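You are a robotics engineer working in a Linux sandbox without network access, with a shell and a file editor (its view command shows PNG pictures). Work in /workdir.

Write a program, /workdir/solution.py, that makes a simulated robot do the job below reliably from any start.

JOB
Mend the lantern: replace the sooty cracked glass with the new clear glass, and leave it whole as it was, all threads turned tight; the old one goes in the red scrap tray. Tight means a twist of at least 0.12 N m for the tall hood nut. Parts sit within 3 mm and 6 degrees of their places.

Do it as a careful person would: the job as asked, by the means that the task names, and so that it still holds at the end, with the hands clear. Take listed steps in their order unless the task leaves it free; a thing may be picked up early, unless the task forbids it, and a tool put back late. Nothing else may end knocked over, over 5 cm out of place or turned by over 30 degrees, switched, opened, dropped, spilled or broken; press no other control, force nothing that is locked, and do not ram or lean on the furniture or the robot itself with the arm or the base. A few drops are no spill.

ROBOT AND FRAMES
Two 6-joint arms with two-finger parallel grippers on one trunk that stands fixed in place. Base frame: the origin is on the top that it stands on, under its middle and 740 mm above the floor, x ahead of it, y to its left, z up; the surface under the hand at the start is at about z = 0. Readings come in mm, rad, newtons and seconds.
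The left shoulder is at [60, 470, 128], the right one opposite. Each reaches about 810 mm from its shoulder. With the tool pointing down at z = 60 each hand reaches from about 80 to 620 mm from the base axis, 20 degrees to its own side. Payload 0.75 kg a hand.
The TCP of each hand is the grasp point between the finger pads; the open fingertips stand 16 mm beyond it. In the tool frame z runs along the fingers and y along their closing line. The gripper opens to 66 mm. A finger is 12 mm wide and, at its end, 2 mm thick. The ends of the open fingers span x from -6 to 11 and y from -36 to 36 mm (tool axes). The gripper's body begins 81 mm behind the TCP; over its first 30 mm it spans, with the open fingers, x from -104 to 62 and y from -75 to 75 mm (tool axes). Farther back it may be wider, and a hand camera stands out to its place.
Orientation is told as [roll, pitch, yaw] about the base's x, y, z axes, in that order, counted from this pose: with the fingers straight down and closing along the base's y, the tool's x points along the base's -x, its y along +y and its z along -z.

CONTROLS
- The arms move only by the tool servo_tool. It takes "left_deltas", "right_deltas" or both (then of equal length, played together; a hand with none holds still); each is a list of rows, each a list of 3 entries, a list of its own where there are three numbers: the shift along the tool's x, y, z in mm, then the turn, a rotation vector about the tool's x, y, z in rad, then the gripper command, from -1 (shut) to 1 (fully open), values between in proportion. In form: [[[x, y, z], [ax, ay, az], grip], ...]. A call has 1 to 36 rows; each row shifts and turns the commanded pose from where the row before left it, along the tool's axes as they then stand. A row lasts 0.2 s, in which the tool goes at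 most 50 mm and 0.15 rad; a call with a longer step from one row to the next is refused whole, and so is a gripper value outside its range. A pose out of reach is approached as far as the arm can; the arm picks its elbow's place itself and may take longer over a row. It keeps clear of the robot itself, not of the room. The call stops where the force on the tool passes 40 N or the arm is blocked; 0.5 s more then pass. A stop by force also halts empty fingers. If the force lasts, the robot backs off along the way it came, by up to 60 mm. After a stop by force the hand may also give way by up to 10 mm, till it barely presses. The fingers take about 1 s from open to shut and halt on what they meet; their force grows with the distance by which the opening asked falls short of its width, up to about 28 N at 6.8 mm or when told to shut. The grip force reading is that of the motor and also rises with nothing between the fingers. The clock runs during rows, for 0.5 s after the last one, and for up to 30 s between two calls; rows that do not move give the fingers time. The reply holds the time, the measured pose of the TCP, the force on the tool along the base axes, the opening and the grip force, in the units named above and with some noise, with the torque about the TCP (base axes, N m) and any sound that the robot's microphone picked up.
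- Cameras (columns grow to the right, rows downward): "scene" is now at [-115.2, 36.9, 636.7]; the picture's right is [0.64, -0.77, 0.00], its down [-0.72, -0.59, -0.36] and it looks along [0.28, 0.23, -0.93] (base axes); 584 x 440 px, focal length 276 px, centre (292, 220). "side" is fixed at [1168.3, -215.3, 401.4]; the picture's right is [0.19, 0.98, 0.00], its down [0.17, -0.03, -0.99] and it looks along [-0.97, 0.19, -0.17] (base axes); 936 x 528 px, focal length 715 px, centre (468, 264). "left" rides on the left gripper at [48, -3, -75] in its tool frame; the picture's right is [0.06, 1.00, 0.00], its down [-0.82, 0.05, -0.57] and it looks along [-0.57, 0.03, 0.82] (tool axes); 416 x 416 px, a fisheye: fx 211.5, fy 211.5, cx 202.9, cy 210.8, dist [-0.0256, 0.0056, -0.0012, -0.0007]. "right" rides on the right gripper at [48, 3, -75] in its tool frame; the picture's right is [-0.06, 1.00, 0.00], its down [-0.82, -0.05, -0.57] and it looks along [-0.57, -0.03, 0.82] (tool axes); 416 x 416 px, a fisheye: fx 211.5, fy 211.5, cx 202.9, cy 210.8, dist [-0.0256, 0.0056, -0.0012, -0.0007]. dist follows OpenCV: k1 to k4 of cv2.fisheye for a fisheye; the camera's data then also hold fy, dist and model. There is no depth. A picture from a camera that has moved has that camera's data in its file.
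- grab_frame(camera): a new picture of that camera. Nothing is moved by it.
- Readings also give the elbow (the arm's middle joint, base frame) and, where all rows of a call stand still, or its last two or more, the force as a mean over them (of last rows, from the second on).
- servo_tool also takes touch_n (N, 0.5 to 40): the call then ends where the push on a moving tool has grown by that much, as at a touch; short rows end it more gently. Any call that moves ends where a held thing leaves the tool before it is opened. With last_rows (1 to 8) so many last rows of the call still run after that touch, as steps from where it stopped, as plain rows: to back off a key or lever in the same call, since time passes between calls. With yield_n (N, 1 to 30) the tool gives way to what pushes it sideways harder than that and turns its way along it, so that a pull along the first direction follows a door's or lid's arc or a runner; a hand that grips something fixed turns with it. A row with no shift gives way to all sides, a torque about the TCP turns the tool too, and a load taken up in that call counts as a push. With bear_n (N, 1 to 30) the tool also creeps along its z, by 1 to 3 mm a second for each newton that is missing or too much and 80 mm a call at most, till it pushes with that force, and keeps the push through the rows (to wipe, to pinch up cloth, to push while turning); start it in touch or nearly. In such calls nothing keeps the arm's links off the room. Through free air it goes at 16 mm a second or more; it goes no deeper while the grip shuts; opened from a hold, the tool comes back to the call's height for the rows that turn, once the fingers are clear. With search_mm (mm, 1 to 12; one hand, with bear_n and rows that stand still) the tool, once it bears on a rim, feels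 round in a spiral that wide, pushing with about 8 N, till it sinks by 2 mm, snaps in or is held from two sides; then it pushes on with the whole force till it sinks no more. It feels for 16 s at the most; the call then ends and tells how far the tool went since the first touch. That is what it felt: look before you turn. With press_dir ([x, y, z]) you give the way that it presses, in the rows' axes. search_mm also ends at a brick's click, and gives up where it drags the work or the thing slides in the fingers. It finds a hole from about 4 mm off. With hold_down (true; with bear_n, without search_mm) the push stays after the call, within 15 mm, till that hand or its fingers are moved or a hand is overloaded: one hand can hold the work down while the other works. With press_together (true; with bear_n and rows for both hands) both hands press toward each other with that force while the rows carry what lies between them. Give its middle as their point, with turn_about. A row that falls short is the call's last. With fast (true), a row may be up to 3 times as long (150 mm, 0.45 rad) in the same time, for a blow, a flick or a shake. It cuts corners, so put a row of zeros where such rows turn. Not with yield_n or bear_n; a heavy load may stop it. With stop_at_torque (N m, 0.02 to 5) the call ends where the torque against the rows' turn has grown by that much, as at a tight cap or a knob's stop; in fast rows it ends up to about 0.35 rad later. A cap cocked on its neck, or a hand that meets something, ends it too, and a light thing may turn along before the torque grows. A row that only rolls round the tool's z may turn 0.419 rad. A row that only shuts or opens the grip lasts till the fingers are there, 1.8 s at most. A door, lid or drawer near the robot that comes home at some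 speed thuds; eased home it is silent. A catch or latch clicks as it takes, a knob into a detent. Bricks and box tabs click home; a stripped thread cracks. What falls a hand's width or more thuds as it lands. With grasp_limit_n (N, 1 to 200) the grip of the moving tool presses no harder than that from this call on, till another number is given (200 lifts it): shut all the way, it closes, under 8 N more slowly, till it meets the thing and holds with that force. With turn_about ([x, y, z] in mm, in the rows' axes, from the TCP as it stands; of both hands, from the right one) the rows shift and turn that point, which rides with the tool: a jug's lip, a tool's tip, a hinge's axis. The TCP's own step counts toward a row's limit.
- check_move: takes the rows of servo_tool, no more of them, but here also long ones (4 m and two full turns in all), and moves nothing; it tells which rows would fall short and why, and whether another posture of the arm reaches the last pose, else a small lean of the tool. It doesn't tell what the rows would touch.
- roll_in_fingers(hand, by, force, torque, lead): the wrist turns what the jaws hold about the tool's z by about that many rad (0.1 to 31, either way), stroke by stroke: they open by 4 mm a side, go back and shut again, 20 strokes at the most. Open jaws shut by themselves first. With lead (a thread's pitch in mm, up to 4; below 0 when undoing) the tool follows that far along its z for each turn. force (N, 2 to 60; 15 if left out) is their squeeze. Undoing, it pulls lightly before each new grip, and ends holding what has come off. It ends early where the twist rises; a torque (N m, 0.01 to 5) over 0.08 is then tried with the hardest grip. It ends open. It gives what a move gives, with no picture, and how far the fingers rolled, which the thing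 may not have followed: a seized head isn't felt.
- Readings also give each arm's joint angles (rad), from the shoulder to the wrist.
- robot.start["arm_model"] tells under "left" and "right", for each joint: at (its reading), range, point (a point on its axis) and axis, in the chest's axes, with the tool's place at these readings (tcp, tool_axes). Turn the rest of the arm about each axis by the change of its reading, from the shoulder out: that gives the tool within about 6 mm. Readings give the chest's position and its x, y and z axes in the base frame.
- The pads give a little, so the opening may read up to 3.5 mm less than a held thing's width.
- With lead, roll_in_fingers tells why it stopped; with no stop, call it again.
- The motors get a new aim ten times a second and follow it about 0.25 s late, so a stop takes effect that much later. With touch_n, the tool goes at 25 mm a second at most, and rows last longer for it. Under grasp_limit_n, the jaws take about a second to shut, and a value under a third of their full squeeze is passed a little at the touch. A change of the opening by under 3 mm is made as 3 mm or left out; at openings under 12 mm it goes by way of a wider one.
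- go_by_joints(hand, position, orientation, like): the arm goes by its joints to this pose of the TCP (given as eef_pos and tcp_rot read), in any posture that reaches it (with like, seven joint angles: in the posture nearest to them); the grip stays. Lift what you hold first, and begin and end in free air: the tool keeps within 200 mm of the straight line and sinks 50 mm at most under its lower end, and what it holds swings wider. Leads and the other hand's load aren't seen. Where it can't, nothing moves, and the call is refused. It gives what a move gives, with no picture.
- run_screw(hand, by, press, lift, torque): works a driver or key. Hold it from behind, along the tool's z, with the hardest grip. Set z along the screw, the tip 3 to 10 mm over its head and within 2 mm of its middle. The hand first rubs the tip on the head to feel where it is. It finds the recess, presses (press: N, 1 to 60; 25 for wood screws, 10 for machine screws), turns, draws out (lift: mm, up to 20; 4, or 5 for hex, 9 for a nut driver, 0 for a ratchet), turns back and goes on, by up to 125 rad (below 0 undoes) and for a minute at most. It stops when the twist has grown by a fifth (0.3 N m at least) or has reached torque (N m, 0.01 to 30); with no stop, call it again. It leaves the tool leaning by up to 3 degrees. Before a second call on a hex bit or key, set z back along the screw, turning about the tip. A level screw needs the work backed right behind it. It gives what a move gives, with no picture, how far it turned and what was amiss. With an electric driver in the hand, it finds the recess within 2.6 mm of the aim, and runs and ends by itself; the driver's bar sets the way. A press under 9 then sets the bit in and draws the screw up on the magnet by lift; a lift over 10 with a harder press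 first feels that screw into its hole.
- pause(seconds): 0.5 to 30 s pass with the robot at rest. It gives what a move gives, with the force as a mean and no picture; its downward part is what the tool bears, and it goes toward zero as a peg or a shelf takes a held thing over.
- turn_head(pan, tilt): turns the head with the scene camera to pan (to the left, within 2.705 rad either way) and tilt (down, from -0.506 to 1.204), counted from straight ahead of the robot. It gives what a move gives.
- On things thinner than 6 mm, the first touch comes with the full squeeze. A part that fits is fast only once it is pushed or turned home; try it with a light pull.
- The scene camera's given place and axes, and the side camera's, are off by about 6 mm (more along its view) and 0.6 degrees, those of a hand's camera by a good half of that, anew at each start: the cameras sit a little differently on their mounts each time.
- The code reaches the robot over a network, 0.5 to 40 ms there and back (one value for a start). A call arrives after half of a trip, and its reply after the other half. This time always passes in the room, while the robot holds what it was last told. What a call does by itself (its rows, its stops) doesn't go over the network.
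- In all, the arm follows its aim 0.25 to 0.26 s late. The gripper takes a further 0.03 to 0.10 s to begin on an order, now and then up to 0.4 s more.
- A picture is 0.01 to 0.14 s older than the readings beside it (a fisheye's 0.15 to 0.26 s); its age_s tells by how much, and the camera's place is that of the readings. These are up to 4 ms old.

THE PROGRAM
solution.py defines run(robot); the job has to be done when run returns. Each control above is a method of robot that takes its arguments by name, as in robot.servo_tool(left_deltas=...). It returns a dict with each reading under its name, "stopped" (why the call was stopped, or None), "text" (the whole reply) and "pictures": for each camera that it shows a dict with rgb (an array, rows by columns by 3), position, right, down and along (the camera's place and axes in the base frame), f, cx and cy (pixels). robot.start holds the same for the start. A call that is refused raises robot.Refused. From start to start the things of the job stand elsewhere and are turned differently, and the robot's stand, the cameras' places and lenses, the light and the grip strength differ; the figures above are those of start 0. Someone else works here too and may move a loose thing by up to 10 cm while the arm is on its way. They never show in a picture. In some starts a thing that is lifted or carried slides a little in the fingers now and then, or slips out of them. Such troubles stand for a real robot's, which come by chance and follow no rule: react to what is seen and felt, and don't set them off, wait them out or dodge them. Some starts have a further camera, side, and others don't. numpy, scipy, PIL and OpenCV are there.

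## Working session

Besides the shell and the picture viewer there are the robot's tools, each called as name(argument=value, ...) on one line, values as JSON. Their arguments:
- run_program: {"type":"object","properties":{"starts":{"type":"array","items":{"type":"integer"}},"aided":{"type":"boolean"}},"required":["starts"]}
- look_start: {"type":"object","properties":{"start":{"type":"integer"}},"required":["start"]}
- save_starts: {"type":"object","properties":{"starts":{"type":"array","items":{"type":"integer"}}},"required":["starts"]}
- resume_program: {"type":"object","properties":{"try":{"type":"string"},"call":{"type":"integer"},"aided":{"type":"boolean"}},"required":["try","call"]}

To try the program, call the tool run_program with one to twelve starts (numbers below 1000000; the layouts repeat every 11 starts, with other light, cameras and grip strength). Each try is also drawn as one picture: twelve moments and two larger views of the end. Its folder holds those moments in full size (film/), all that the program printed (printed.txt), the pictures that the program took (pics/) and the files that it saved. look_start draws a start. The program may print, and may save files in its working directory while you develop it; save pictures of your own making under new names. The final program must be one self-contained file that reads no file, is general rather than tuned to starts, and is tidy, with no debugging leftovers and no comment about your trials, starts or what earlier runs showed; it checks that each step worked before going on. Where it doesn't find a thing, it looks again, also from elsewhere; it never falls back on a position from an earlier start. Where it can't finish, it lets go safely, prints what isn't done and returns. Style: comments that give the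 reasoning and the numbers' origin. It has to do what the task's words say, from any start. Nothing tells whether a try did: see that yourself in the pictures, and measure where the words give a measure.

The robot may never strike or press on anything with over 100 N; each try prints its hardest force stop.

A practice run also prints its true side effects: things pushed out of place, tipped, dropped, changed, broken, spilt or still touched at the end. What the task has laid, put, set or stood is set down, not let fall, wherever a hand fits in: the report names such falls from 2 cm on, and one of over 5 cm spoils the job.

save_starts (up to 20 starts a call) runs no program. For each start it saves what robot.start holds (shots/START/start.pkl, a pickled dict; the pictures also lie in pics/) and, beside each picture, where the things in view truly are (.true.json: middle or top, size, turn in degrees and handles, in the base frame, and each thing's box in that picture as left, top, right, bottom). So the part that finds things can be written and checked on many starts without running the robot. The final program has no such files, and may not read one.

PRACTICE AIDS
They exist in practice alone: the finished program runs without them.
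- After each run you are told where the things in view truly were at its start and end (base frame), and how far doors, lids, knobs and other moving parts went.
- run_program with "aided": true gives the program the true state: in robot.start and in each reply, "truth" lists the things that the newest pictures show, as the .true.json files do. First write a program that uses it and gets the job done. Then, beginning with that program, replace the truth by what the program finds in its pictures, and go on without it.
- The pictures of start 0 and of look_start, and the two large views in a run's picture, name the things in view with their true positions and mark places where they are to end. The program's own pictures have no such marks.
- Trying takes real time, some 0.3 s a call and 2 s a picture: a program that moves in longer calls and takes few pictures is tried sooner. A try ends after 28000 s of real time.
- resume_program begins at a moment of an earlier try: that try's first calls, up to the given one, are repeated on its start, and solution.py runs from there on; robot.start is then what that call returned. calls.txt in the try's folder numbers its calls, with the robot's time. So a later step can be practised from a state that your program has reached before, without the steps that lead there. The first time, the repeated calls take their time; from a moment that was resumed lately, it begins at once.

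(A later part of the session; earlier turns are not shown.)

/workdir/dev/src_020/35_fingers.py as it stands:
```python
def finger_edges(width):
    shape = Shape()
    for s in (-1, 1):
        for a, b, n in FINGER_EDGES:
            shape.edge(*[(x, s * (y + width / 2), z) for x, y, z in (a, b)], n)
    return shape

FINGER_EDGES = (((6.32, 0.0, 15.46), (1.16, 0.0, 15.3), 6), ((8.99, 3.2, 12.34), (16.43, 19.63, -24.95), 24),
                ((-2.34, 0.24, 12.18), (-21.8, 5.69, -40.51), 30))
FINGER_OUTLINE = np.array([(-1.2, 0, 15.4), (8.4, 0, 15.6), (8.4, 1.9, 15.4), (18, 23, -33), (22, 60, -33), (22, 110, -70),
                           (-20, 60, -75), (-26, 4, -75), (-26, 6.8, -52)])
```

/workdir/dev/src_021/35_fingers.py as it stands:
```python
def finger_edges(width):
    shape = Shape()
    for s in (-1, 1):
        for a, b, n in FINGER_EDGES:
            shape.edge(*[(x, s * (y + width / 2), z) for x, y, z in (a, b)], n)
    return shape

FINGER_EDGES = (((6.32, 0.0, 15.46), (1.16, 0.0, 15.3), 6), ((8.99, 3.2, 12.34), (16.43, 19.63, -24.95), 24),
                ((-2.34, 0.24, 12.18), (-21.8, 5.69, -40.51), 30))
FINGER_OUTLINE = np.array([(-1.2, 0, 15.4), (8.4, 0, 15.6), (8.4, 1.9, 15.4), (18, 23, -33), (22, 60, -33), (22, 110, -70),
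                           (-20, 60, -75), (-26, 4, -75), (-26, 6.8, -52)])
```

```bash
cd /workdir && cat src/35_fingers.py src/40_arm.py
```

```text
# One finger in the tool frame, with y counted outward from its pad, as the hand camera shows it: three sharp
# edges (their ends, and how many points to fit), and an outline that covers all of it.
FINGER_EDGES = (((6.32, 0.0, 15.46), (1.16, 0.0, 15.3), 6), ((8.99, 3.2, 12.34), (16.43, 19.63, -24.95), 24),
                ((-2.34, 0.24, 12.18), (-21.8, 5.69, -40.51), 30))
FINGER_OUTLINE = np.array([(-1.2, 0, 15.4), (8.4, 0, 15.6), (8.4, 1.9, 15.4), (18, 23, -33), (22, 60, -33),
                           (22, 110, -70), (-20, 60, -75), (-26, 4, -75), (-26, 6.8, -52)])


def finger_edges(width):
    """Both fingers at this opening."""
    shape = Shape()
    for s in (-1, 1):
        for a, b, n in FINGER_EDGES:
            shape.edge(*[(x, s * (y + width / 2), z) for x, y, z in (a, b)], n)
    return shape


# ----------------------------------------------------------------------------------------------
# The arms.
# ----------------------------------------------------------------------------------------------

def camera_mount(side):
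    """The hand camera's nominal pose in the tool frame, from the robot's data."""
    s = 1 if side == "right" else -1
    u, _, v = np.linalg.svd([[-0.06 * s, -0.8167, -0.574], [0.9982, -0.049 * s, -0.0346 * s], [0, -0.575, 0.818]])
    return pose([48.0, 2.8 * s, -74.3], u @ v)


class Calibration:
    """What the pictures have taught about an arm: where its tool and camera truly are.

    The joints' readings are off by amounts that stay the same through a start, shoulder and elbow
    sag with the reach, and the camera sits off its mount.  These 14 numbers are fitted, along with
    the place of one upright thing (the mark), to sightings of it and of the hand's own fingers.
    """
    SPREAD = np.r_[0.025, 0.015, 0.025, 0.05, 0.025, 0.05,      # joint offsets: together the stated 2 to 6 degrees
                   3.0, 3.0, 7.0, 0.005, 0.005, 0.005,          # camera: the stated 3 mm and 0.3 degrees
                   0.005, 0.01,                                 # sag at full reach
                   8.0, 8.0, 0.2, 0.1]                          # the mark: x, y as surveyed, its known height, its turn
    # What the readings cannot repeat: an encoder step is 0.0015 rad, and the gears have play.
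    SLACK = np.diag(np.square([0.35, 0.35, 0.35, 0.003, 0.003, 0.003]))
    FINGER_SLACK = np.diag(np.square([0.15, 0.15, 0.15, 0.002, 0.002, 0.002]))

    def __init__(self, links, side):
        self.links, self.nominal = links, camera_mount(side)
        self.values, self.surveyed = np.zeros(18), np.eye(4)
        self.sightings, self.fingers = [], None

    def error(self, q, v=None):
        """True joint angles less the readings."""
        v = self.values if v is None else v
        upper, fore = np.sin(q[1] + 0.2), np.sin(q[1] + q[2])
        return v[:6] + np.r_[0, v[12] * (upper + fore) / 2, v[13] * fore, 0, 0, 0]

    def mount(self, v=None):
        return self.nominal @ nudge((self.values if v is None else v)[6:12])

    def mark(self, v=None):
        v = self.values if v is None else v
        return self.surveyed @ pose(v[14:17], rot_z(v[17]))

    def true_pose(self, q, v=None):
        return self.links.forward(q + self.error(q, v))

    def readings_for(self, T):
        q = self.links.inverse(T)
        return q - self.error(q - self.error(q))

    def begin(self, mark):
        """Start afresh on a mark that stands at about this pose."""
        self.surveyed, self.sightings = mark, []
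        self.values[14:] = 0

    @staticmethod
    def weights(fit, slack):
        return np.linalg.cholesky(np.linalg.inv(np.linalg.inv(fit.info + 1e-6 * np.eye(6)) + slack)).T

    def saw_mark(self, q, fit):
        """Take in a sighting.  Gives the worst of all sightings' misses, in units of their expected scatter."""
        self.sightings.append((q, inv(fit.pose), self.weights(fit, self.SLACK)))
        return self.solve()

    def saw_fingers(self, fit):
        self.fingers = fit
        self.solve()

    def solve(self):
        fingers = [(inv(fit.pose), self.weights(fit, self.FINGER_SLACK)) for fit in [self.fingers] if fit]

        def misses(v):
            mount, mark = self.mount(v), self.mark(v)
            return np.concatenate(
                [v / self.SPREAD] + [W @ twist(seen @ inv(mount)) for seen, W in fingers]
                + [W @ twist(seen @ inv(self.true_pose(q, v) @ mount) @ mark) for q, seen, W in self.sightings])

        self.values = least_squares(misses, self.values, x_scale=self.SPREAD, loss="soft_l1", f_scale=2.0, max_nfev=20).x
        return np.abs(misses(self.values)[len(self.values):]).max()


class Arm:
    """An arm that is moved by true poses: calibration and the joints' friction are allowed for."""
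    # Half the band in which a joint's friction lets its command move without it, from small steps to and fro.
    PLAY = np.radians([0.1, 0.42, 0.3, 0.16, 0.2, 0.1])

    def __init__(self, robot, side):
        self.robot, self.side = robot, side
        self.links = Linkage(side)
        self.cal, self.calibrated = Calibration(self.links, side), False
        self.load, self.grasp = None, None          # the thing that it holds, and that thing's pose in the tool frame
        self.take(robot.start)
        self.grip = float(np.clip(self.width / 33.0 - 1, -1, 1))
        self.forget_command()

    # -- state

    def take(self, reply):
        s = self.side
        axes = Rotation.from_euler("xyz", reply[s + "_tcp_rot"]).as_matrix() @ FINGERS_DOWN
        self.q = self.links.inverse(pose(reply[s + "_eef_pos"], axes))
        self.width = reply[s + "_gripper_width"]
        self.force = np.array(reply.get(s + "_mean force", reply[s + "_wrist_force"]))
        self.twisting = -np.array(reply[s + "_ft_torque"]) @ axes[:, 2]     # N m against a roll about the tool's z
        self.reply = reply
        if self.load and self.width < self.load.kind.width - 6:
            self.forget_command()
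            raise Slip

    def forget_command(self):
        """After a stop the robot takes the measured pose for the commanded one."""
        self.command, self.lean = self.q.copy(), np.zeros(6)

    @property
    def tool(self):
        return self.cal.true_pose(self.q)

    def azimuth(self, p):
        return bearing(p[:2] - self.links.shoulder[:2])

    def distance(self, p):
        return norm(p[:2] - self.links.shoulder[:2])

    def reaches(self, T):
        return self.links.allows(self.cal.readings_for(T))

    # -- moving

    def rows(self, commands, step=45.0, turn=0.14):
        """The rows that lead through these joint angles; the robot takes 50 mm and 0.15 rad a row."""
        rows, last = [], self.links.forward(self.command)
        for q in commands:
            for T in straight(last, self.links.forward(q), step, turn):
                change = twist(inv(last) @ T)
                rows.append([change[:3].tolist(), change[3:].tolist(), self.grip])
                last = T
        return rows

    def run_rows(self, rows, **options):
        """Gives why the rows did not run to their end, or None."""
        for i in range(0, len(rows), 36):
            self.take(self.robot.servo_tool(**{self.side + "_deltas": rows[i:i + 36]}, **options))
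            if self.reply["stopped"] or "out of reach" in self.reply["text"]:
                why = self.reply["stopped"] or "out of reach"
                self.forget_command()
                if self.load:
                    self.pause(1.0)     # if it has slipped out, the fingers show that by shutting
                return why
        return None

    def send(self, commands, **options):
        """Run through a list of commanded joint angles.  Gives why it stopped, or None."""
        before, lag = self.q, self.command - self.q
        stopped = self.run_rows(self.rows(commands), **options)
        if not stopped:
            self.command = commands[-1]
            crept = np.clip(self.lean + (self.command - self.q - lag) / self.PLAY, -1, 1)
            self.lean = np.where(np.abs(self.q - before) > np.radians(0.1), np.sign(self.q - before), crept)
        return stopped

    def follow(self, joints, rest=1, **options):
        """Go through the given readings, with each joint's command led by its friction's band."""
        commands, last, lean = [], self.q, self.lean
        bias = self.command - self.q - self.lean * self.PLAY
        for q in joints:
            turning = np.abs(q - last) > np.radians(0.04)
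            lean = np.where(turning, np.sign(q - last), lean)
            last = np.where(turning, q, last)
            commands.append(q + bias + lean * self.PLAY)
        return self.send(commands + commands[-1:] * rest, **options)

    def go(self, T, step=10.0, **options):
        """A straight move to the true pose T."""
        return self.follow([self.cal.readings_for(P) for P in straight(self.tool, T, step)], **options)

    def miss(self, T, point):
        """How far a point of the tool is from where the pose T has it, and the turn that is missing (base axes)."""
        now = self.tool
        return apply(T, point) - apply(now, point), rot_log(T[:3, :3] @ now[:3, :3].T)

    def creep(self, shift, turn, point):
        """A small shift of a point of the tool, and a turn about the vertical, with the wrist's bends left alone.

        Those two joints stick and then jump by half a degree, which is 2 mm at the fingertips.
        """
        now = self.tool
        joints = [0, 1, 2, 5] if turn else [0, 1, 2]
        effects = []
        for j in joints:
            T = self.cal.true_pose(self.q + 1e-4 * np.eye(6)[j])
            effects.append(np.r_[apply(T, point) - apply(now, point), rot_log(T[:3, :3] @ now[:3, :3].T)[2]] / 1e-4)
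        q = self.q.copy()
        q[joints] += 0.8 * np.linalg.solve(np.array(effects).T[:len(joints)], np.r_[shift, turn][:len(joints)])
        return self.follow([q], rest=0)

    def settle(self, T, point=(0, 0, 0), within=0.4, arm=0.0, heights=1.2):
        """Small steps till a point of the tool is where the pose T has it.  Gives the miss sideways.

        arm is how far from that point something else has to be in place, so that the turn about the vertical
        counts too.  The joints stick and slip, so each step is partly chance, and the demand eases as steps are spent.
        """
        force = self.force
        for attempt in range(20):
            shift, turn = self.miss(T, point)
            slack = within * (1 + attempt / 8)
            high, turned = abs(shift[2]) > heights * (1 + attempt / 8), abs(turn[2]) * arm > 0.8 * slack
            if attempt < 4 and norm(turn[:2]) > 0.015:
                stopped = self.follow([self.q + 0.85 * (self.cal.readings_for(T) - self.q)], rest=0)
            elif high or turned or norm(shift[:2]) > slack:
                stopped = self.creep(shift * [1, 1, high], turn[2] * turned, point)
            else:
                break
            if stopped or norm(self.force - force) > 18:        # more than friction: something is in the way
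                break
        return norm(self.miss(T, point)[0][:2])

    def lower(self, T, point, entry=0.0, within=0.4, arm=0.0, beyond=7.0):
        """Let what is held down toward the pose T till it bears on something.

        It is steered over its place till it is entry above T, where it meets what guides it; the hand starts
        6 mm or more above that.  Gives the height over T at which it ended.
        """
        pushes, lags, steered = [], [], False
        trace = []  #D
        for _ in range(150):
            shift = self.miss(T, point)[0]
            height = -shift[2]
            if height < -beyond:
                break
            if not steered and height < entry + 3.5:
                self.settle(moved(T, height * UP), point, within, arm, heights=3.0)
                steered = True
                note('  steered', self.miss(T, point)[0], np.degrees(self.miss(T, point)[1]))  #D
                continue
            if steered and entry and height > entry - 2:
                stopped = self.creep([*shift[:2], -1.8], 0.0, point)
            else:
                above = self.tool if steered else moved(T, height * UP)
                stopped = self.follow([self.cal.readings_for(moved(above, -1.8 * UP))], rest=0)
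            trace.append([*self.miss(T, point)[0], self.force[2]])  #D
            if stopped:
                break
            # While it sinks freely, the force reads the joints' friction alone: 3 N or more.  Once it bears, the force
            # grows by 2 N a mm, though it may go on sinking as the thing slides in the fingers.  Where there should be
            # nothing to bear on, it takes more than friction's changes to be believed.
            sinks = height + self.miss(T, point)[0][2] > 0.9
            excess = self.force[2] - max(np.percentile(pushes or [7.0], 75), 3.0)
            if excess > (6.5 if sinks else 5.0) + 7.0 * (not steered):
                if lags:
                    self.send([self.q + np.median(lags[-5:], axis=0)])      # take the push off before the fingers open
                break
            if sinks and (excess < 3.0 or not steered):
                pushes.append(self.force[2])
                lags.append(self.command - self.q)
        note('  trace', ' | '.join('%.1f %.1f %.1f %.0f' % tuple(t) for t in trace))  #D
        return -self.miss(T, point)[0][2]

    def roll(self, angle, rate=0.4, **options):
        """Turn the wrist alone, about the tool's z, by rate a row at the most."""
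        n = int(np.ceil(abs(angle) / rate))
        stopped = self.run_rows([[[0, 0, 0], [0, 0, angle / n], self.grip]] * n, **options) if n else None
        if n and not stopped:
            self.command = self.command + np.r_[np.zeros(5), self.links.sign * angle]
            self.lean = np.r_[self.lean[:5], np.sign(self.links.sign * angle)]
        return stopped

    def open_to(self, width):
        self.grip = float(np.clip(width / 33.0 - 1, -1, 1))
        self.send([self.command])

    def shut(self, squeeze):
        self.grip = -1.0
        self.send([self.command], grasp_limit_n=squeeze)

    def pause(self, seconds=0.5):
        self.take(self.robot.pause(seconds=seconds))

    def steady_twist(self, n=6):
        """The twist on the wrist as a mean: single readings scatter by 0.025 N m."""
        readings = [self.twisting]
        while len(readings) < n:
            self.pause()
            readings.append(self.twisting)
        return np.mean(readings)

    # -- looking

    def look(self, at_fingers=False):
        """A picture of the hand camera, with its calibrated pose and with the fingers left out."""
        self.pause()        # a picture is up to 0.26 s old, and the arm is as late again
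        picture = Picture(self.robot.grab_frame(camera=self.side)["pictures"][self.side])
        if at_fingers:
            self.measure_fingers(picture)
        picture.pose = self.tool @ self.cal.mount()
        for s in (-1, 1):
            corners = (FINGER_OUTLINE + [0, self.width / 2, 0]) * [1, s, 1]
            outline = np.vstack([np.linspace(a, b, 6) for a, b in zip(corners, np.roll(corners, -1, 0))])
            picture.cover(apply(inv(self.cal.mount()), outline))
        picture.clear[345:] = 0                                     # the gripper's body
        return picture

    def measure_fingers(self, picture):
        """The empty fingers' edges tell where the camera sits on the hand.

        Their ribs make faint edges 3 mm inside the true ones, so the fit with the most contrast of all
        pictures is kept; the fingers stand out best against the pale table.
        """
        shape = finger_edges(self.width)
        starts = search(picture, shape, inv(self.cal.nominal), offsets(9.0, 1.0, np.arange(-18.0, 19.0, 2.0)), 8)
        fit = max((Fit(picture, shape, T, [4, 4, 4, 0.005, 0.005, 0.005], (4, 2.5, 1.5)) for T in starts),
                  key=lambda f: f.contrast)
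        note('  fingers', fit.support, fit.contrast, twist(inv(self.cal.nominal) @ inv(fit.pose))[:3])  #D
        if fit.support > 0.88 and fit.contrast > (self.cal.fingers.contrast if self.cal.fingers else 0.7):
            self.cal.saw_fingers(fit)
```

```bash
cd /workdir && cat src/50_room.py; sed -n 1,330p src/60_job.py
```

```text
# ----------------------------------------------------------------------------------------------
# The room: where things are, the ways between them, and the free places on the table.
# ----------------------------------------------------------------------------------------------

class Thing:
    """One thing of the job.  Its pose is where it was last seen or left, None while it is in a hand."""

    def __init__(self, name, kind, stud=0.0, shape=None):
        self.name, self.kind, self.stud = name, kind, stud      # stud: its x on the lantern
        self.shape = shape or kind.shape                        # how it looks when it is not on the lantern
        self.pose, self.mounted = None, False
        self.seated = True              # false from when it is let go on the lantern till it is seen to be home
        self.rest = kind.height         # the height of its top over the table while it is not on the lantern
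        self.rise = 0.0                 # how far it stands above its seat while it is on the lantern
        self.doubt = 0.0                # how far from its pose it may be, as long as no camera has seen it

    def slot(self, rise=None):
        """Its pose in the lantern's frame."""
        return pose([self.stud, 0, self.kind.seat - TANK.height + (self.rise if rise is None else rise)])

    def columns(self):
        """Upright cylinders that enclose it: rows of x, y, radius, bottom and top."""
        if not stands(self.pose):
            x, y, _ = apply(self.pose, (0, 0, -self.kind.height / 2))
            return [(x, y, np.hypot(self.kind.radius, self.kind.height / 2) + self.doubt, 0.0, self.kind.span(self.pose)[1])]
        solids = self.kind.shape.solids or [(0.0, self.kind.radius, 0.0, 0.0)]
        tops = apply(self.pose, [(x, 0, high) for x, _, _, high in solids])
        return [(x, y, solid[1] + self.doubt, 0.0, z) for (x, y, z), solid in zip(tops, solids)]


def rod(a, b, radius):
    """A slanted rod as a row of upright cylinders."""
    return [(x, y, radius, z - radius, z + radius) for x, y, z in np.linspace(a, b, int(norm(b - a) / radius) + 2)]


class Room:
    # The hand as balls (x, y, z, radius in the tool frame): slide rail, motor, camera and wrist.  They cover
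    # the gripper's stated extent, and what the side camera shows of the rest.
    HAND = np.array([(0, 55, -85, 32), (0, -55, -85, 32), (0, 0, -85, 38), (-78, 0, -108, 36), (-40, 0, -115, 30),
                     (50, 0, -80, 18), (0, 0, -140, 36), (0, 0, -195, 40)], float)
    MARGIN = 35.0       # wanted between the arm and all else: an arm not yet calibrated is up to 25 mm off
    CELL = 10.0         # the table map's grid

    def __init__(self, robot, arms, things):
        self.robot, self.arms, self.things = robot, arms, things
        # The head's mast, which leans back, and the arms' feet: plate, turret and the box behind it.
        self.fixed = [(0, 0, 50, 0, 50), (0, 0, 32, 0, 90)] + rod(90.0 * UP, np.array([-160.0, 0, 560]), 20.0)
        for x, y, _ in (arm.links.shoulder for arm in arms):
            self.fixed += [(x, y, 105, 0, 14), (x, y, 68, 0, 80), (x - 135, y, 70, 0, 58)]
        g = np.arange(-620, 621, self.CELL)
        self.grid = np.dstack(np.meshgrid(g, g, indexing="ij"))
        self.bare = np.zeros(self.grid.shape[:2], bool)         # where the table is known to be bare

    # -- the view from the head

    def overview(self, pans=(0.0, 1.3, -1.3)):
        """Pictures of the head camera; at its steepest tilt three of them cover all that the arms reach."""
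        pictures = []
        for pan in pans:
            self.robot.turn_head(pan=pan, tilt=1.2)
            self.robot.pause(seconds=0.5)
            pictures.append(Picture(self.robot.grab_frame(camera="scene")["pictures"]["scene"]))
        return pictures

    def map_table(self, pictures):
        """Note the bare table, and the leaflet's stand, which is the one tall thing that is not of the job."""
        ground = np.dstack([self.grid, np.zeros(self.bare.shape)])
        views = [picture.share(table_green, ground) for picture in pictures]
        self.bare = sum(match * seen for match, seen in views) > 0.45 * np.maximum(sum(seen for _, seen in views), 1)
        score, stand = LEAFLET.find(pictures, (0, 0, 0), 480, 10.0, np.arange(0, 2 * np.pi, 0.06))
        if score > 0.45:
            sheet = apply(stand, leaflet_points(np.linspace(-200, 200, 15), np.linspace(20, 265, 7)))
            self.fixed += [(x, y, 22, 0, z + 10) for x, y, z in sheet]

    def add_to_map(self, picture):
        """A hand camera sees the table behind what hides it from the head."""
        match, seen = picture.share(table_green, np.dstack([self.grid, np.zeros(self.bare.shape)]))
        self.bare |= seen & (match > 0.6) & (norm(self.grid - picture.pose[:2, 3]) < 300)

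    # -- keeping clear

    def obstacles(self, arm, skip=()):
        columns = list(self.fixed)
        for thing in self.things:
            if thing.pose is not None and thing not in skip:
                columns += thing.columns()
        for other in self.arms:
            if other is not arm and other not in skip:
                elbow, wrist, tool = other.links.chain(other.q)
                columns += rod(other.links.shoulder, elbow, 45.0) + rod(elbow, wrist, 45.0)
                columns += rod(wrist, tool[:3, 3] + 50 * UP, 90.0)
        return np.array(columns, float)

    def balls(self, arm, q):
        """Forearm, hand, fingers and load at the readings q: rows of x, y, z and radius."""
        elbow, wrist, tool = arm.links.chain(q + arm.cal.error(q))
        y = arm.width / 2
        hand = np.vstack([self.HAND, [(0, s * (y + dy), z, r) for s in (-1, 1) for dy, z, r in ((14, -40, 22), (0, 8, 8))]])
        if arm.load:
            kind = arm.load.kind
            rims = apply(arm.grasp, circles((0, kind.radius - 4), 4 - kind.height, 12))
            hand = np.vstack([hand, np.column_stack([rims, np.full(len(rims), 4.0)])])
        middles = np.vstack([np.linspace(elbow, wrist, 6), apply(tool, hand[:, :3])])
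        return np.column_stack([middles, np.r_[np.full(6, 35.0), hand[:, 3]]])

    def gaps(self, arm, joints, skip=(), table=False):
        """For each set of readings, the least distance from the arm to anything else; the table counts if asked for."""
        c = np.vstack([self.obstacles(arm, skip)] + [(0, 0, 2000, -100, 0)] * table)
        b = np.array([self.balls(arm, q) for q in joints])[:, :, None]
        beside = np.hypot(b[..., 0] - c[:, 0], b[..., 1] - c[:, 1]) - c[:, 2]
        above = np.maximum(b[..., 2] - c[:, 4], c[:, 3] - b[..., 2])
        apart = np.hypot(np.maximum(beside, 0), np.maximum(above, 0)) + np.minimum(np.maximum(beside, above), 0)
        return (apart - b[..., 3]).min(axis=(1, 2))

    def route(self, arm, goal):
        """Readings that lead to the tool pose goal: up, across (drawn in toward the shoulder if need be), down."""
        start = arm.tool
        ends = [arm.q, arm.cal.readings_for(goal)]
        if not arm.links.allows(ends[1]):
            raise Trouble("a place is out of the %s arm's reach" % arm.side)
        far = norm(goal[:3, 3] - start[:3, 3]) > 130

        def raised(T, z, within):
            for r in np.arange(min(arm.distance(T[:3, 3]), within), 130, -10):
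                q = arm.cal.readings_for(pose([*(arm.links.shoulder[:2] + r * heading(arm.azimuth(T[:3, 3]))), z], T[:3, :3]))
                if arm.links.allows(q):
                    return [q]
            return []

        best = (-np.inf, None)
        level = max(start[2, 3], goal[2, 3], 170.0 * far)       # on a longer way, above all that lies on the table
        for lift, within in itertools.product((0, 25, 55, 90, 140, 200), (600, 400, 300, 210)):
            z = level + lift
            keys = ends[:1] + raised(start, z, 600) + raised(start, z, within) + raised(goal, z, within)
            keys += raised(goal, z, 600) + ends[1:]
            joints = [arm.q]
            for q in keys[1:]:      # a row takes 0.2 s: these steps make 160 mm a second at a middling reach
                n = int(np.ceil((np.abs(q - joints[-1]) / [0.07, 0.07, 0.07, 0.1, 0.1, 0.12]).max() - 0.05))
                joints += list(np.linspace(joints[-1], q, n + 1)[1:])
            joints = joints[1:] or ends[1:]
            gaps = self.gaps(arm, [arm.q] + joints, table=True)
            places = np.array([arm.cal.true_pose(q)[:3, 3] for q in [arm.q] + joints])
            # Near its two ends a way cannot be much clearer than they are.
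            wanted = np.minimum.reduce([np.full(len(gaps), self.MARGIN)] + [
                gaps[i] - 3 + 0.3 * np.maximum(norm(places - places[i]) - 40, 0) for i in (0, -1)])
            spare = (gaps - wanted).min()
            if spare >= 0:
                return joints
            if gaps.min() > min(gaps[0] - 3, gaps[-1] - 3, 8):
                best = max(best, (spare, joints), key=lambda option: option[0])
        if best[1] is None:
            raise Trouble("the %s arm has no clear way" % arm.side)
        return best[1]

    def travel(self, arm, goal):
        for _ in range(3):
            if not arm.follow(self.route(arm, goal)):
                return
            arm.go(moved(arm.tool, 20 * UP))
        raise Trouble("the %s arm is held up on its way" % arm.side)

    def stow(self, arm):
        """Out of the other arm's way and of the head camera's view: straight ahead of its own shoulder."""
        T = pointing_down(arm.links.shoulder + [240, 0, 200], 0.0)
        if norm(arm.tool[:3, 3] - T[:3, 3]) > 30:
            self.travel(arm, T)

    # -- free places

    def free_places(self, thing, arms, near, kept=()):
        """Places to set a thing down, the best first: in reach of these arms, near a point, off the discs kept."""
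        bare = self.bare.copy()
        for x, y, r in [c[:3] for c in self.obstacles(arms[0], skip=[thing]) if c[3] < 60] + list(kept):
            bare &= norm(self.grid - (x, y)) > r
        room = cv2.distanceTransform(np.pad(bare, 1).astype(np.uint8), cv2.DIST_L2, 5)[1:-1, 1:-1] * self.CELL
        room -= thing.kind.radius
        # 30 mm cover the map's error and the open fingers; more is better, as someone may move things about.
        merit = np.where(room > 30, np.minimum(room, 70) / 50 + np.minimum(room, 120) / 150, -np.inf)
        merit -= norm(self.grid - near[:2]) / 300
        for arm in arms:
            out = self.grid - arm.links.shoulder[:2]
            merit -= 6 / len(arms) * ramp(norm(out), 470, 640) + 2 * ramp(norm(out), 260, 200)
            merit[(norm(out) < 200) | (norm(out) > 640) | (np.abs(np.arctan2(out[..., 1], out[..., 0])) > 2.7)] = -np.inf
        while merit.max() > -np.inf:
            place = self.grid.reshape(-1, 2)[merit.argmax()]
            merit[norm(self.grid - place) < 25] = -np.inf
            yield place

# ----------------------------------------------------------------------------------------------
# The job.
# ----------------------------------------------------------------------------------------------

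TURNS = np.arange(-12, 12) * np.pi / 12     # the ways round in which a thing may be gripped
# How far a thing that stands on its support may be from a near guess: x, y, z, the two tilts, the turn.
STANDING = np.array([3.0, 3.0, 1.0, 0.006, 0.006, 0.05])
UPRIGHT = np.array([3.0, 3.0, 0.7, 0.002, 0.002, 0.05])     # the bare tank's few edges must not tip it
LEANING = np.array([3.0, 3.0, 2.0, 0.08, 0.08, 0.05])
SEATED = np.array([0.7, 0.7, 1.5, 0.004, 0.004, 0.01])
IN_HAND = np.array([1.5, 1.5, 1.5, 0.015, 0.015, 0.015])
LYING = np.array([1.0, 3.0, 3.0, 0.15, 0.01, 0.05])        # its x points down
FALLEN = np.array([3.0, 3.0, 3.0, 0.08, 0.08, 0.05])
ASKEW = np.array([5.0, 5.0, 5.0, 0.06, 0.06, 0.06])
TIPPED = np.array([0.35, 0.35, 5.0, 0.03, 0.08, 0.05])     # the lantern, about a stud that is in a held nut
WIDE = (7, 5, 3, 2, 1.5)    # px, the reaches of the search for edges from a poor guess
PADS = pose([0, 0, 8])      # the middle of where the pads hold a thing, in the tool frame
TIPS = pose([3.5, 0, 9])    # the same for a leaning hand; no corner of a finger is over 11.5 mm from it
# The leans with which a fallen nut is taken and set down.  The outermost two are a quarter turn apart, and
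# keep the gripper's body 18 mm over the table.
SWINGS = ((-0.65, 0.92), (0.92, -0.65), (0.0, 0.0), (-0.65, -0.65), (0.45, 0.45), (0.92, 0.92))
# Where the hand looks from in turn: ahead of a thing's last place, beside it, over it, and with the wrist turned.
VIEWS = [(0, 0, 75, 0), (-60, 0, 130, 0), (20, 70, 130, 0.8), (20, -70, 130, -0.8), (70, 0, 130, 0), (-110, 60, 110, 0),
         (-110, -60, 110, 0), (0, 0, 60, 1.5), (90, 120, 190, 0), (90, -120, 190, 0), (-150, 0, 190, 0)]
SURE = 0.6          # the support from which a fit is believed: true ones have 0.7 or more, chance ones under 0.5
SLANT = 0.235       # a nut on its side balances on its head, or slants by this much with its shank's end down
TRAY_FLOOR = 4.0
BRIM = 142.0        # the height of the hood's brim on the lantern
# How far over its seat a part meets what guides it: the seat ring's top for the glass, else the studs' tops.
ENTRY = {GLASS: 5.0, COLLAR: 13.0, HOOD: 10.0, NUT: 7.0}
# How far the hand steps aside (tool axes) for the camera to see the studs past a part that it holds.
ASIDE = {GLASS: (0, 0, 0), COLLAR: (14, 28, 0), HOOD: (0, 90, 0), NUT: (-18, 0, 0)}
PITCH = 0.8         # of the studs' thread, from the nut's rise per turn
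THREAD = 5.2        # the nut's rise at which it comes free; it is then still 1.8 mm down on the stud's tip
TIGHT = 0.12        # N m, as the job asks
HARDEST = 200       # as a grasp limit: none


class Job:
    def __init__(self, robot):
        self.arms = [Arm(robot, "left"), Arm(robot, "right")]
        self.lantern, self.tray, self.board = Thing("lantern", TANK), Thing("tray", TRAY), Thing("board", BOARD)
        self.old, self.new = Thing("old glass", GLASS), Thing("new glass", GLASS, shape=clear_glass_shape())
        self.collar, self.hood = Thing("collar", COLLAR), Thing("hood", HOOD)
        self.nuts = [Thing("first nut", NUT, STUD_X), Thing("second nut", NUT, -STUD_X)]
        self.parts = [self.old, self.new, self.collar, self.hood] + self.nuts
        for part in self.parts:
            part.mounted = part is not self.new
        self.room = Room(robot, self.arms, self.parts + [self.lantern, self.tray, self.board])
        self.main = None        # the arm nearer to the lantern
        self.glimpse = None     # where the last search saw something like what it sought, without being sure

    # -- what is known

    def shape_of(self, thing):
        if thing is not self.lantern:
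            return thing.shape
        # The clear glass hardly shows against the shiny deck, and a part that may be askew counts only as a cover.
        shapes = [(p, p.shape.at(*p.slot()[[0, 2], 3])) for p in self.parts if p.mounted and p is not self.new]
        return Shape(TANK.shape, *[shape if p.seated else shape.blank() for p, shape in shapes])
< truncated lines 250-285 >
...e hand

    def look(self, arm):
        """A picture of the hand camera.  What the hand holds is measured in it, and then left out of it."""
        picture = arm.look()
        if arm.load:
            shape, guess = arm.load.shape, arm.tool @ arm.grasp
            fit = locate(picture, shape, guess, IN_HAND, offsets(), (2.5, 1.5))
            other = locate(picture, shape, guess, IN_HAND, offsets(2.0, 1.0, (-2.0, 0.0, 2.0)))
            fit = other if other.support > fit.support + 0.05 else fit
            if fit.support < 0.7:       # it may have slid in the fingers, or swung about the line between them
                swung = [arm.tool @ PADS @ pose(R=rot_y(a)) @ inv(PADS) @ arm.grasp for a in (0, -0.12, 0.12, -0.25, 0.25)]
                trials = offsets(10.0, 1.0, np.arange(-12.0, 5.0, 2.0))
                other = best_of(locate(picture, shape, T, ASKEW, trials, WIDE) for T in swung)
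                fit = other if other.support > fit.support + 0.08 else fit
            note('  held', arm.load.name, fit.support, fit.seen, twist(inv(guess) @ fit.place) * DEG, arm.width)  #D
            if fit.support > 0.5:
                change = twist(inv(guess) @ fit.place)
                if norm(change[3:5]) < 0.02:        # no more than a picture's scatter, so the tilt is averaged
                    change[3:5] *= 0.4
                arm.grasp = arm.grasp @ nudge(change)
            picture.cover_shape(shape, inv(picture.pose) @ arm.tool @ arm.grasp)
        return picture

    def near_fit(self, picture, thing):
        """Fit a thing close to where it was last; the two arms' ideas of a place differ by up to 12 mm."""
        guess, spread, heights = upright(thing.pose[:2, 3], thing.rest, yaw_of(thing.pose)), STANDING, (0.0,)
        if not stands(thing.pose) or abs(picture.pose[2, 2]) < 0.5:     # a hand that leans far is less sure of heights
            guess, spread, heights = thing.pose, FALLEN, np.arange(-6.0, 7.0, 1.5)
        elif thing.kind is GLASS or tilt_of(thing.pose) > 0.06:         # it may stand on the edge of something
            guess, spread = thing.pose, LEANING
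        elif thing is self.lantern and not (self.collar.mounted and self.collar.seated):
            spread = UPRIGHT
        turns = (-0.05, 0.0, 0.05) if thing.kind.period else (0.0,)
        return locate(picture, self.shape_of(thing), guess, spread, offsets(13.0, 1.0, heights, turns))

    def own_fit(self, picture, part):
        """Fit a part on the lantern by itself: it has some play there, and a nut has its own height."""
        fit = locate(picture, part.shape, part.pose, SEATED, offsets(heights=np.arange(-3.0, 7.0)))
        if fit.support < SURE:
            other = self.askew_fit(picture, part, part.pose)
            fit = other if other.support > max(fit.support + 0.15, SURE) else fit
        return fit

    @staticmethod
    def askew_fit(picture, part, seat):
        """Fit a part that may lie beside its seat, or with one side on a stud's top."""
        tilted = [seat] + [seat @ nudge([0, 0, 0, *(0.12 * heading(way)), 0]) for way in TURNS[::6]]
        trials = offsets(10.0, 1.0, np.arange(-2.0, 16.0, 2.0), (-0.1, 0.0, 0.1) if part.kind.period else (0.0,))
        return best_of(locate(picture, part.shape, T, ASKEW, trials, WIDE) for T in tilted)

    def far_fit(self, picture, thing, half=130.0, spread=STANDING, heights=(0.0,)):
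        """Search a picture for a thing that may have been moved and turned: by its colour, or else by its rings."""
        shape, kind = self.shape_of(thing), thing.kind
        guess, rings = upright(thing.pose[:2, 3], thing.rest, yaw_of(thing.pose)), shape.rings()
        for twin in self.parts:
            if twin.kind is kind and twin is not thing and twin.pose is not None:
                picture.cover_shape(kind.shape, inv(picture.pose) @ twin.pose)
        if kind is NUT:
            return self.fallen_fit(picture, thing, half)
        if kind is GLASS:
            spread, heights = LEANING, GLASS.height + np.array([0.0, BOARD.height]) - thing.rest
        if thing is self.lantern and self.hood.mounted and self.hood.seated:
            slot = self.hood.slot()[:3, 3]
            starts = [moved(HOOD.pattern.find([picture], guess[:3, 3] + slot, half, 3.0, heights=heights)[1], -slot)]
        elif kind.pattern:
            turns = (0.0,) if rings.curves else np.arange(0, kind.period, 0.06)
            starts = [kind.pattern.find([picture], guess[:3, 3], half, 2.0, turns, heights)[1]]
        else:
            trials = offsets(half, 2.0, heights)
            to_eye = picture.pose[:3, 3] - (guess @ trials)[:, :3, 3]
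            steep = to_eye[:, 2] > 0.7 * norm(to_eye[:, :2])        # seen flat, a ring would fit any straight edge
            starts = [picture.pose @ T for T in search(picture, rings, inv(picture.pose) @ guess, trials[steep], 6)]
        trials = offsets(2.0)
        if kind is GLASS:
            trials = offsets(2.0, 1.0, (-4.0, 0.0, 4.0), tilts=0.09)
            starts = [pose(T[:3, 3], rot_exp([*tilt, 0])) for T in starts for tilt in disc(0.17, 0.17)]
        elif rings.curves:      # they give its place; the other edges then tell how it is turned
            fits = sorted((locate(picture, rings, T, spread, offsets(4.0), WIDE) for T in starts), key=lambda f: -f.merit)
            trials = offsets(2.0, turns=np.arange(-0.1, 0.11, 0.025))
            starts = [fit.place @ pose(R=rot_z(turn)) for fit in fits[:2] for turn in np.arange(0, kind.period, 0.2)]
        return best_of(locate(picture, shape, T, spread, trials) for T in starts)

    def fallen_fit(self, picture, nut, half):
        """Search the table and the hood's brim for brass, and fit a nut to it: standing, on its head, or on its side."""
        attitudes = [(np.eye(3), STANDING), (rot_y(np.pi), STANDING)]
        attitudes += [(rot_z(turn) @ rot_y(np.pi / 2 - slant), LYING) for turn in TURNS for slant in (0.0, SLANT)]
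        floors = [((*nut.pose[:2, 3], 0.0), half)] + [((*self.lantern.pose[:2, 3], BRIM), HOOD.radius)] * self.hood.mounted
        fits = []
        for _ in range(3):
            finds = [(floor[2], *NUT.pattern.find([picture], floor + 18 * UP, within, 2.0)) for floor, within in floors]
            finds = [find for find in finds if find[1] > 0.15 or not fits]
            for (floor, _, middle), (R, spread) in itertools.product(finds, attitudes):
                guess = middle @ pose(R=R) @ pose(12 * UP)
                guess = moved(guess, (floor - NUT.span(guess)[0]) * UP)
                fits.append(locate(picture, NUT.shape, guess, spread, offsets(10.0, 1.0, (-3.0, 0.0, 4.0))))
            best = max(fits, key=lambda fit: fit.merit * fit.shown)
            if best.support * best.shown > 0.75:
                break
            for _, _, middle in finds:      # other things are yellow too, so the next best patch is tried as well
                picture.cover_shape(Shape().solid(16.0, -15.0, 15.0), inv(picture.pose) @ middle)
        return best

    def sighting(self, picture, thing, half):
        """Look for a thing where it should be, then all round, and note its place.  Gives whether it is there."""
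        fit = self.near_fit(picture, thing)
        note('near', thing.name, fit.support, fit.keyed, fit.seen, twist(inv(thing.pose) @ fit.place) * DEG, fit.place[:3, 3])  #D
        strayed = fit.support < 0.7 and norm(fit.place[:2, 3] - thing.pose[:2, 3]) > 10     # at the end of its search
        if thing.doubt > 10 or strayed or not self.sure(fit, thing):
            fit = self.far_fit(picture, thing, half, LEANING if thing.doubt else STANDING)
            note('far', thing.name, fit.support, fit.keyed, fit.seen, fit.shown, fit.place[:3, 3], fit.place[:3, 2], truth(thing))  #D
            # So wide a search meets more chance fits, and half a nut fits in many ways.
            if not self.sure(fit, thing) or fit.support < SURE + 0.05 or fit.shown < (0.8 if thing.kind is NUT else 0.4):
                self.glimpse = fit.place[:3, 3] if fit.support > 0.45 else None
                return False
            if thing.kind is NUT:
                thing.rest = fit.place[2, 3]
        self.record(thing, fit.place)
        return True

    def seated_sighting(self, picture, part, half):
        """The same for a part on the lantern: first the whole, then the part by itself."""
        if not self.sighting(picture, self.lantern, half):
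            return False
        own = self.own_fit(picture, part)
        off = inv(self.place_at(part, self.lantern)) @ own.place
        note('  own', part.name, own.support, own.seen, twist(off) * DEG)  #D
        if own.support > 0.5:
            part.pose, part.rise = own.place, off[2, 3] * (part.kind is NUT)
        return own.support > 0.5 or not part.doubt

    def glass_sighting(self, picture, glass, half):
        """Tell whether a glass is in its seat ring, or has one side on it: it then leans by 7 degrees, its top 8 mm off.

        The clear glass is too faint for a fit to be believed by itself, so the two cases are weighed against each other.
        """
        if not self.sighting(picture, self.lantern, half):
            return False
        seat, trials = self.place_at(glass, self.lantern), offsets(1.5, 0.75, (-1.5, 0.0, 1.5))
        leaning = [seat @ nudge([*(8.0 * heading(way)), 3.5, *(0.13 * heading(way + np.pi / 2)), 0]) for way in TURNS]
        home = locate(picture, glass.shape, seat, SEATED, trials)
        cocked = best_of(locate(picture, glass.shape, T, IN_HAND, trials) for T in leaning)
        note('  seat', glass.name, home.support, cocked.support, twist(inv(seat) @ home.place) * DEG, twist(inv(seat) @ cocked.place) * DEG)  #D
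        if abs(home.support - cocked.support) < 0.08 or max(home.support, cocked.support) < 0.4:
            return False
        glass.pose = best_of([home, cocked]).place
        glass.seated = self.on_seat(glass, glass.pose)
        return True

    def cover_sighting(self, picture, part, half):
        """Tell whether the collar or the hood has gone down over both studs."""
        fit = self.askew_fit(picture, part, self.place_at(part, self.lantern))
        if fit.support < 0.7 or not self.sure(fit, part):
            fit = best_of([fit, self.far_fit(picture, part, half, LEANING, (0.0, 5.0, 10.0))])
        note('  seat', part.name, fit.support, fit.keyed, twist(inv(self.place_at(part, self.lantern)) @ fit.place) * DEG)  #D
        if not self.sure(fit, part):
            return False
        self.record(part, fit.place)
        # It may have drawn the lantern along.  The hood hides that, but cannot lie so low unless both studs are through.
        under = upright(part.pose[:2, 3], self.lantern.pose[2, 3], yaw_of(part.pose))
        if part is self.collar and not self.on_seat(part, part.pose):
            fit = self.near_fit(picture, self.lantern)
            note('  under', fit.support, fit.keyed, fit.seen, twist(inv(self.lantern.pose) @ fit.place) * DEG)  #D
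            under = fit.place if self.sure(fit, self.lantern) else self.lantern.pose
        elif not self.on_seat(part, part.pose, under):
            return True
        self.record(self.lantern, under)
        part.seated = self.on_seat(part, part.pose)
        return True

    def on_seat(self, part, place, lantern=None):
        """Whether a part at this pose is home.  One that is not is 5 mm or 5 degrees off at the least."""
        off = inv((self.lantern.pose if lantern is None else lantern) @ part.slot(0.0)) @ place
        turned = wrap(yaw_of(off), part.kind.period) if part.kind.period else 0.0
        return bool(norm(off[:2, 3]) < 3.2 and off[2, 3] < 3.0 and tilt_of(off) < 0.06 and abs(turned) < 0.07)

    def spot(self, arm, thing, half=130.0):
        """Take a picture and look for a thing in it.  Gives how far it was from its last place, or None."""
        sighting, before = self.sighting, thing.pose
        if thing.mounted:
            sighting = self.seated_sighting if thing.seated else self.glass_sighting if thing.kind is GLASS else self.cover_sighting
        if not sighting(self.look(arm), thing, half):
            return None
        thing.doubt = 0.0
        return norm(thing.pose[:2, 3] - before[:2, 3])

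    @staticmethod
    def sure(fit, thing):
        """Whether to believe a fit.  Its rings alone fit a thing however it is turned, so the other edges must agree."""
        return fit.seen >= 15 and fit.support > SURE and (fit.keyed > 0.38 or not thing.kind.period)

    def viewpoint(self, arm, p, ahead, height, turn=0.0, lean=0.0, aside=0.0):
        """A tool pose over the point p, drawn back where that is out of reach; None where there is no room."""
        way = arm.azimuth(p)
        out = max(arm.distance(p) + ahead, 175.0)
        for higher, back in sorted(itertools.product((0, 40, 90, 150), (0, 20, 40, 70, 100, 140)), key=sum):
            xy = arm.links.shoulder[:2] + (out - back) * heading(way) + aside * heading(way + np.pi / 2)
            T = pointing_down([*xy, p[2] + height + higher], arm.azimuth(xy) + turn, lean)
            if out - back >= 175 and arm.reaches(T) and self.room.gaps(arm, [arm.cal.readings_for(T)])[0] > 25:
                return T
        return None

    def find(self, arm, thing):
        """Find a thing with the hand camera: from over its last place, else from other sides and higher up."""
        def shows_from(T, half):
            self.glimpse = None
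            if T is not None:
                self.room.travel(arm, T)
            return T is not None and self.spot(arm, thing, half) is not None

        self.use(arm)
        whole = self.lantern if thing.mounted else thing
        near = [(0, 0, 45, 0), (0, 0, 45, 1.2)] * (thing.mounted and not thing.seated)
        for ahead, aside, height, turn in near + VIEWS:
            half = 65.0 + height        # the higher the view, the wider the search
            if shows_from(self.viewpoint(arm, whole.pose[:3, 3], ahead, height + whole.doubt / 2, turn, aside=aside), half):
                return
            if self.glimpse is not None and shows_from(self.viewpoint(arm, self.glimpse, -25, 90, -turn), half):
                return
        raise Trouble("the %s is not to be found" % thing.name)

    def use(self, arm):
        for other in self.arms:
            if other is not arm:
                self.room.stow(other)

    def calibrate(self, arm, mark):
        """Teach an arm its own errors by looking at its fingers, and at one thing from several poses."""
        self.use(arm)
        arm.cal.begin(mark.pose)
        arm.open_to(66)
        # Ahead, height, turn, lean: first from well above, as the arm may be 25 mm off; the leaning view tells
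        # the forearm's errors from the wrist's, the turned ones the wrist's from the camera's.
        views = [(-30, 130, 0, 0), (-120, 90, 0, 0.3), (0, 75, 0, 0), (0, 75, 1.3, 0), (0, 75, -1.3, 0), (-60, 120, 0.6, 0),
```

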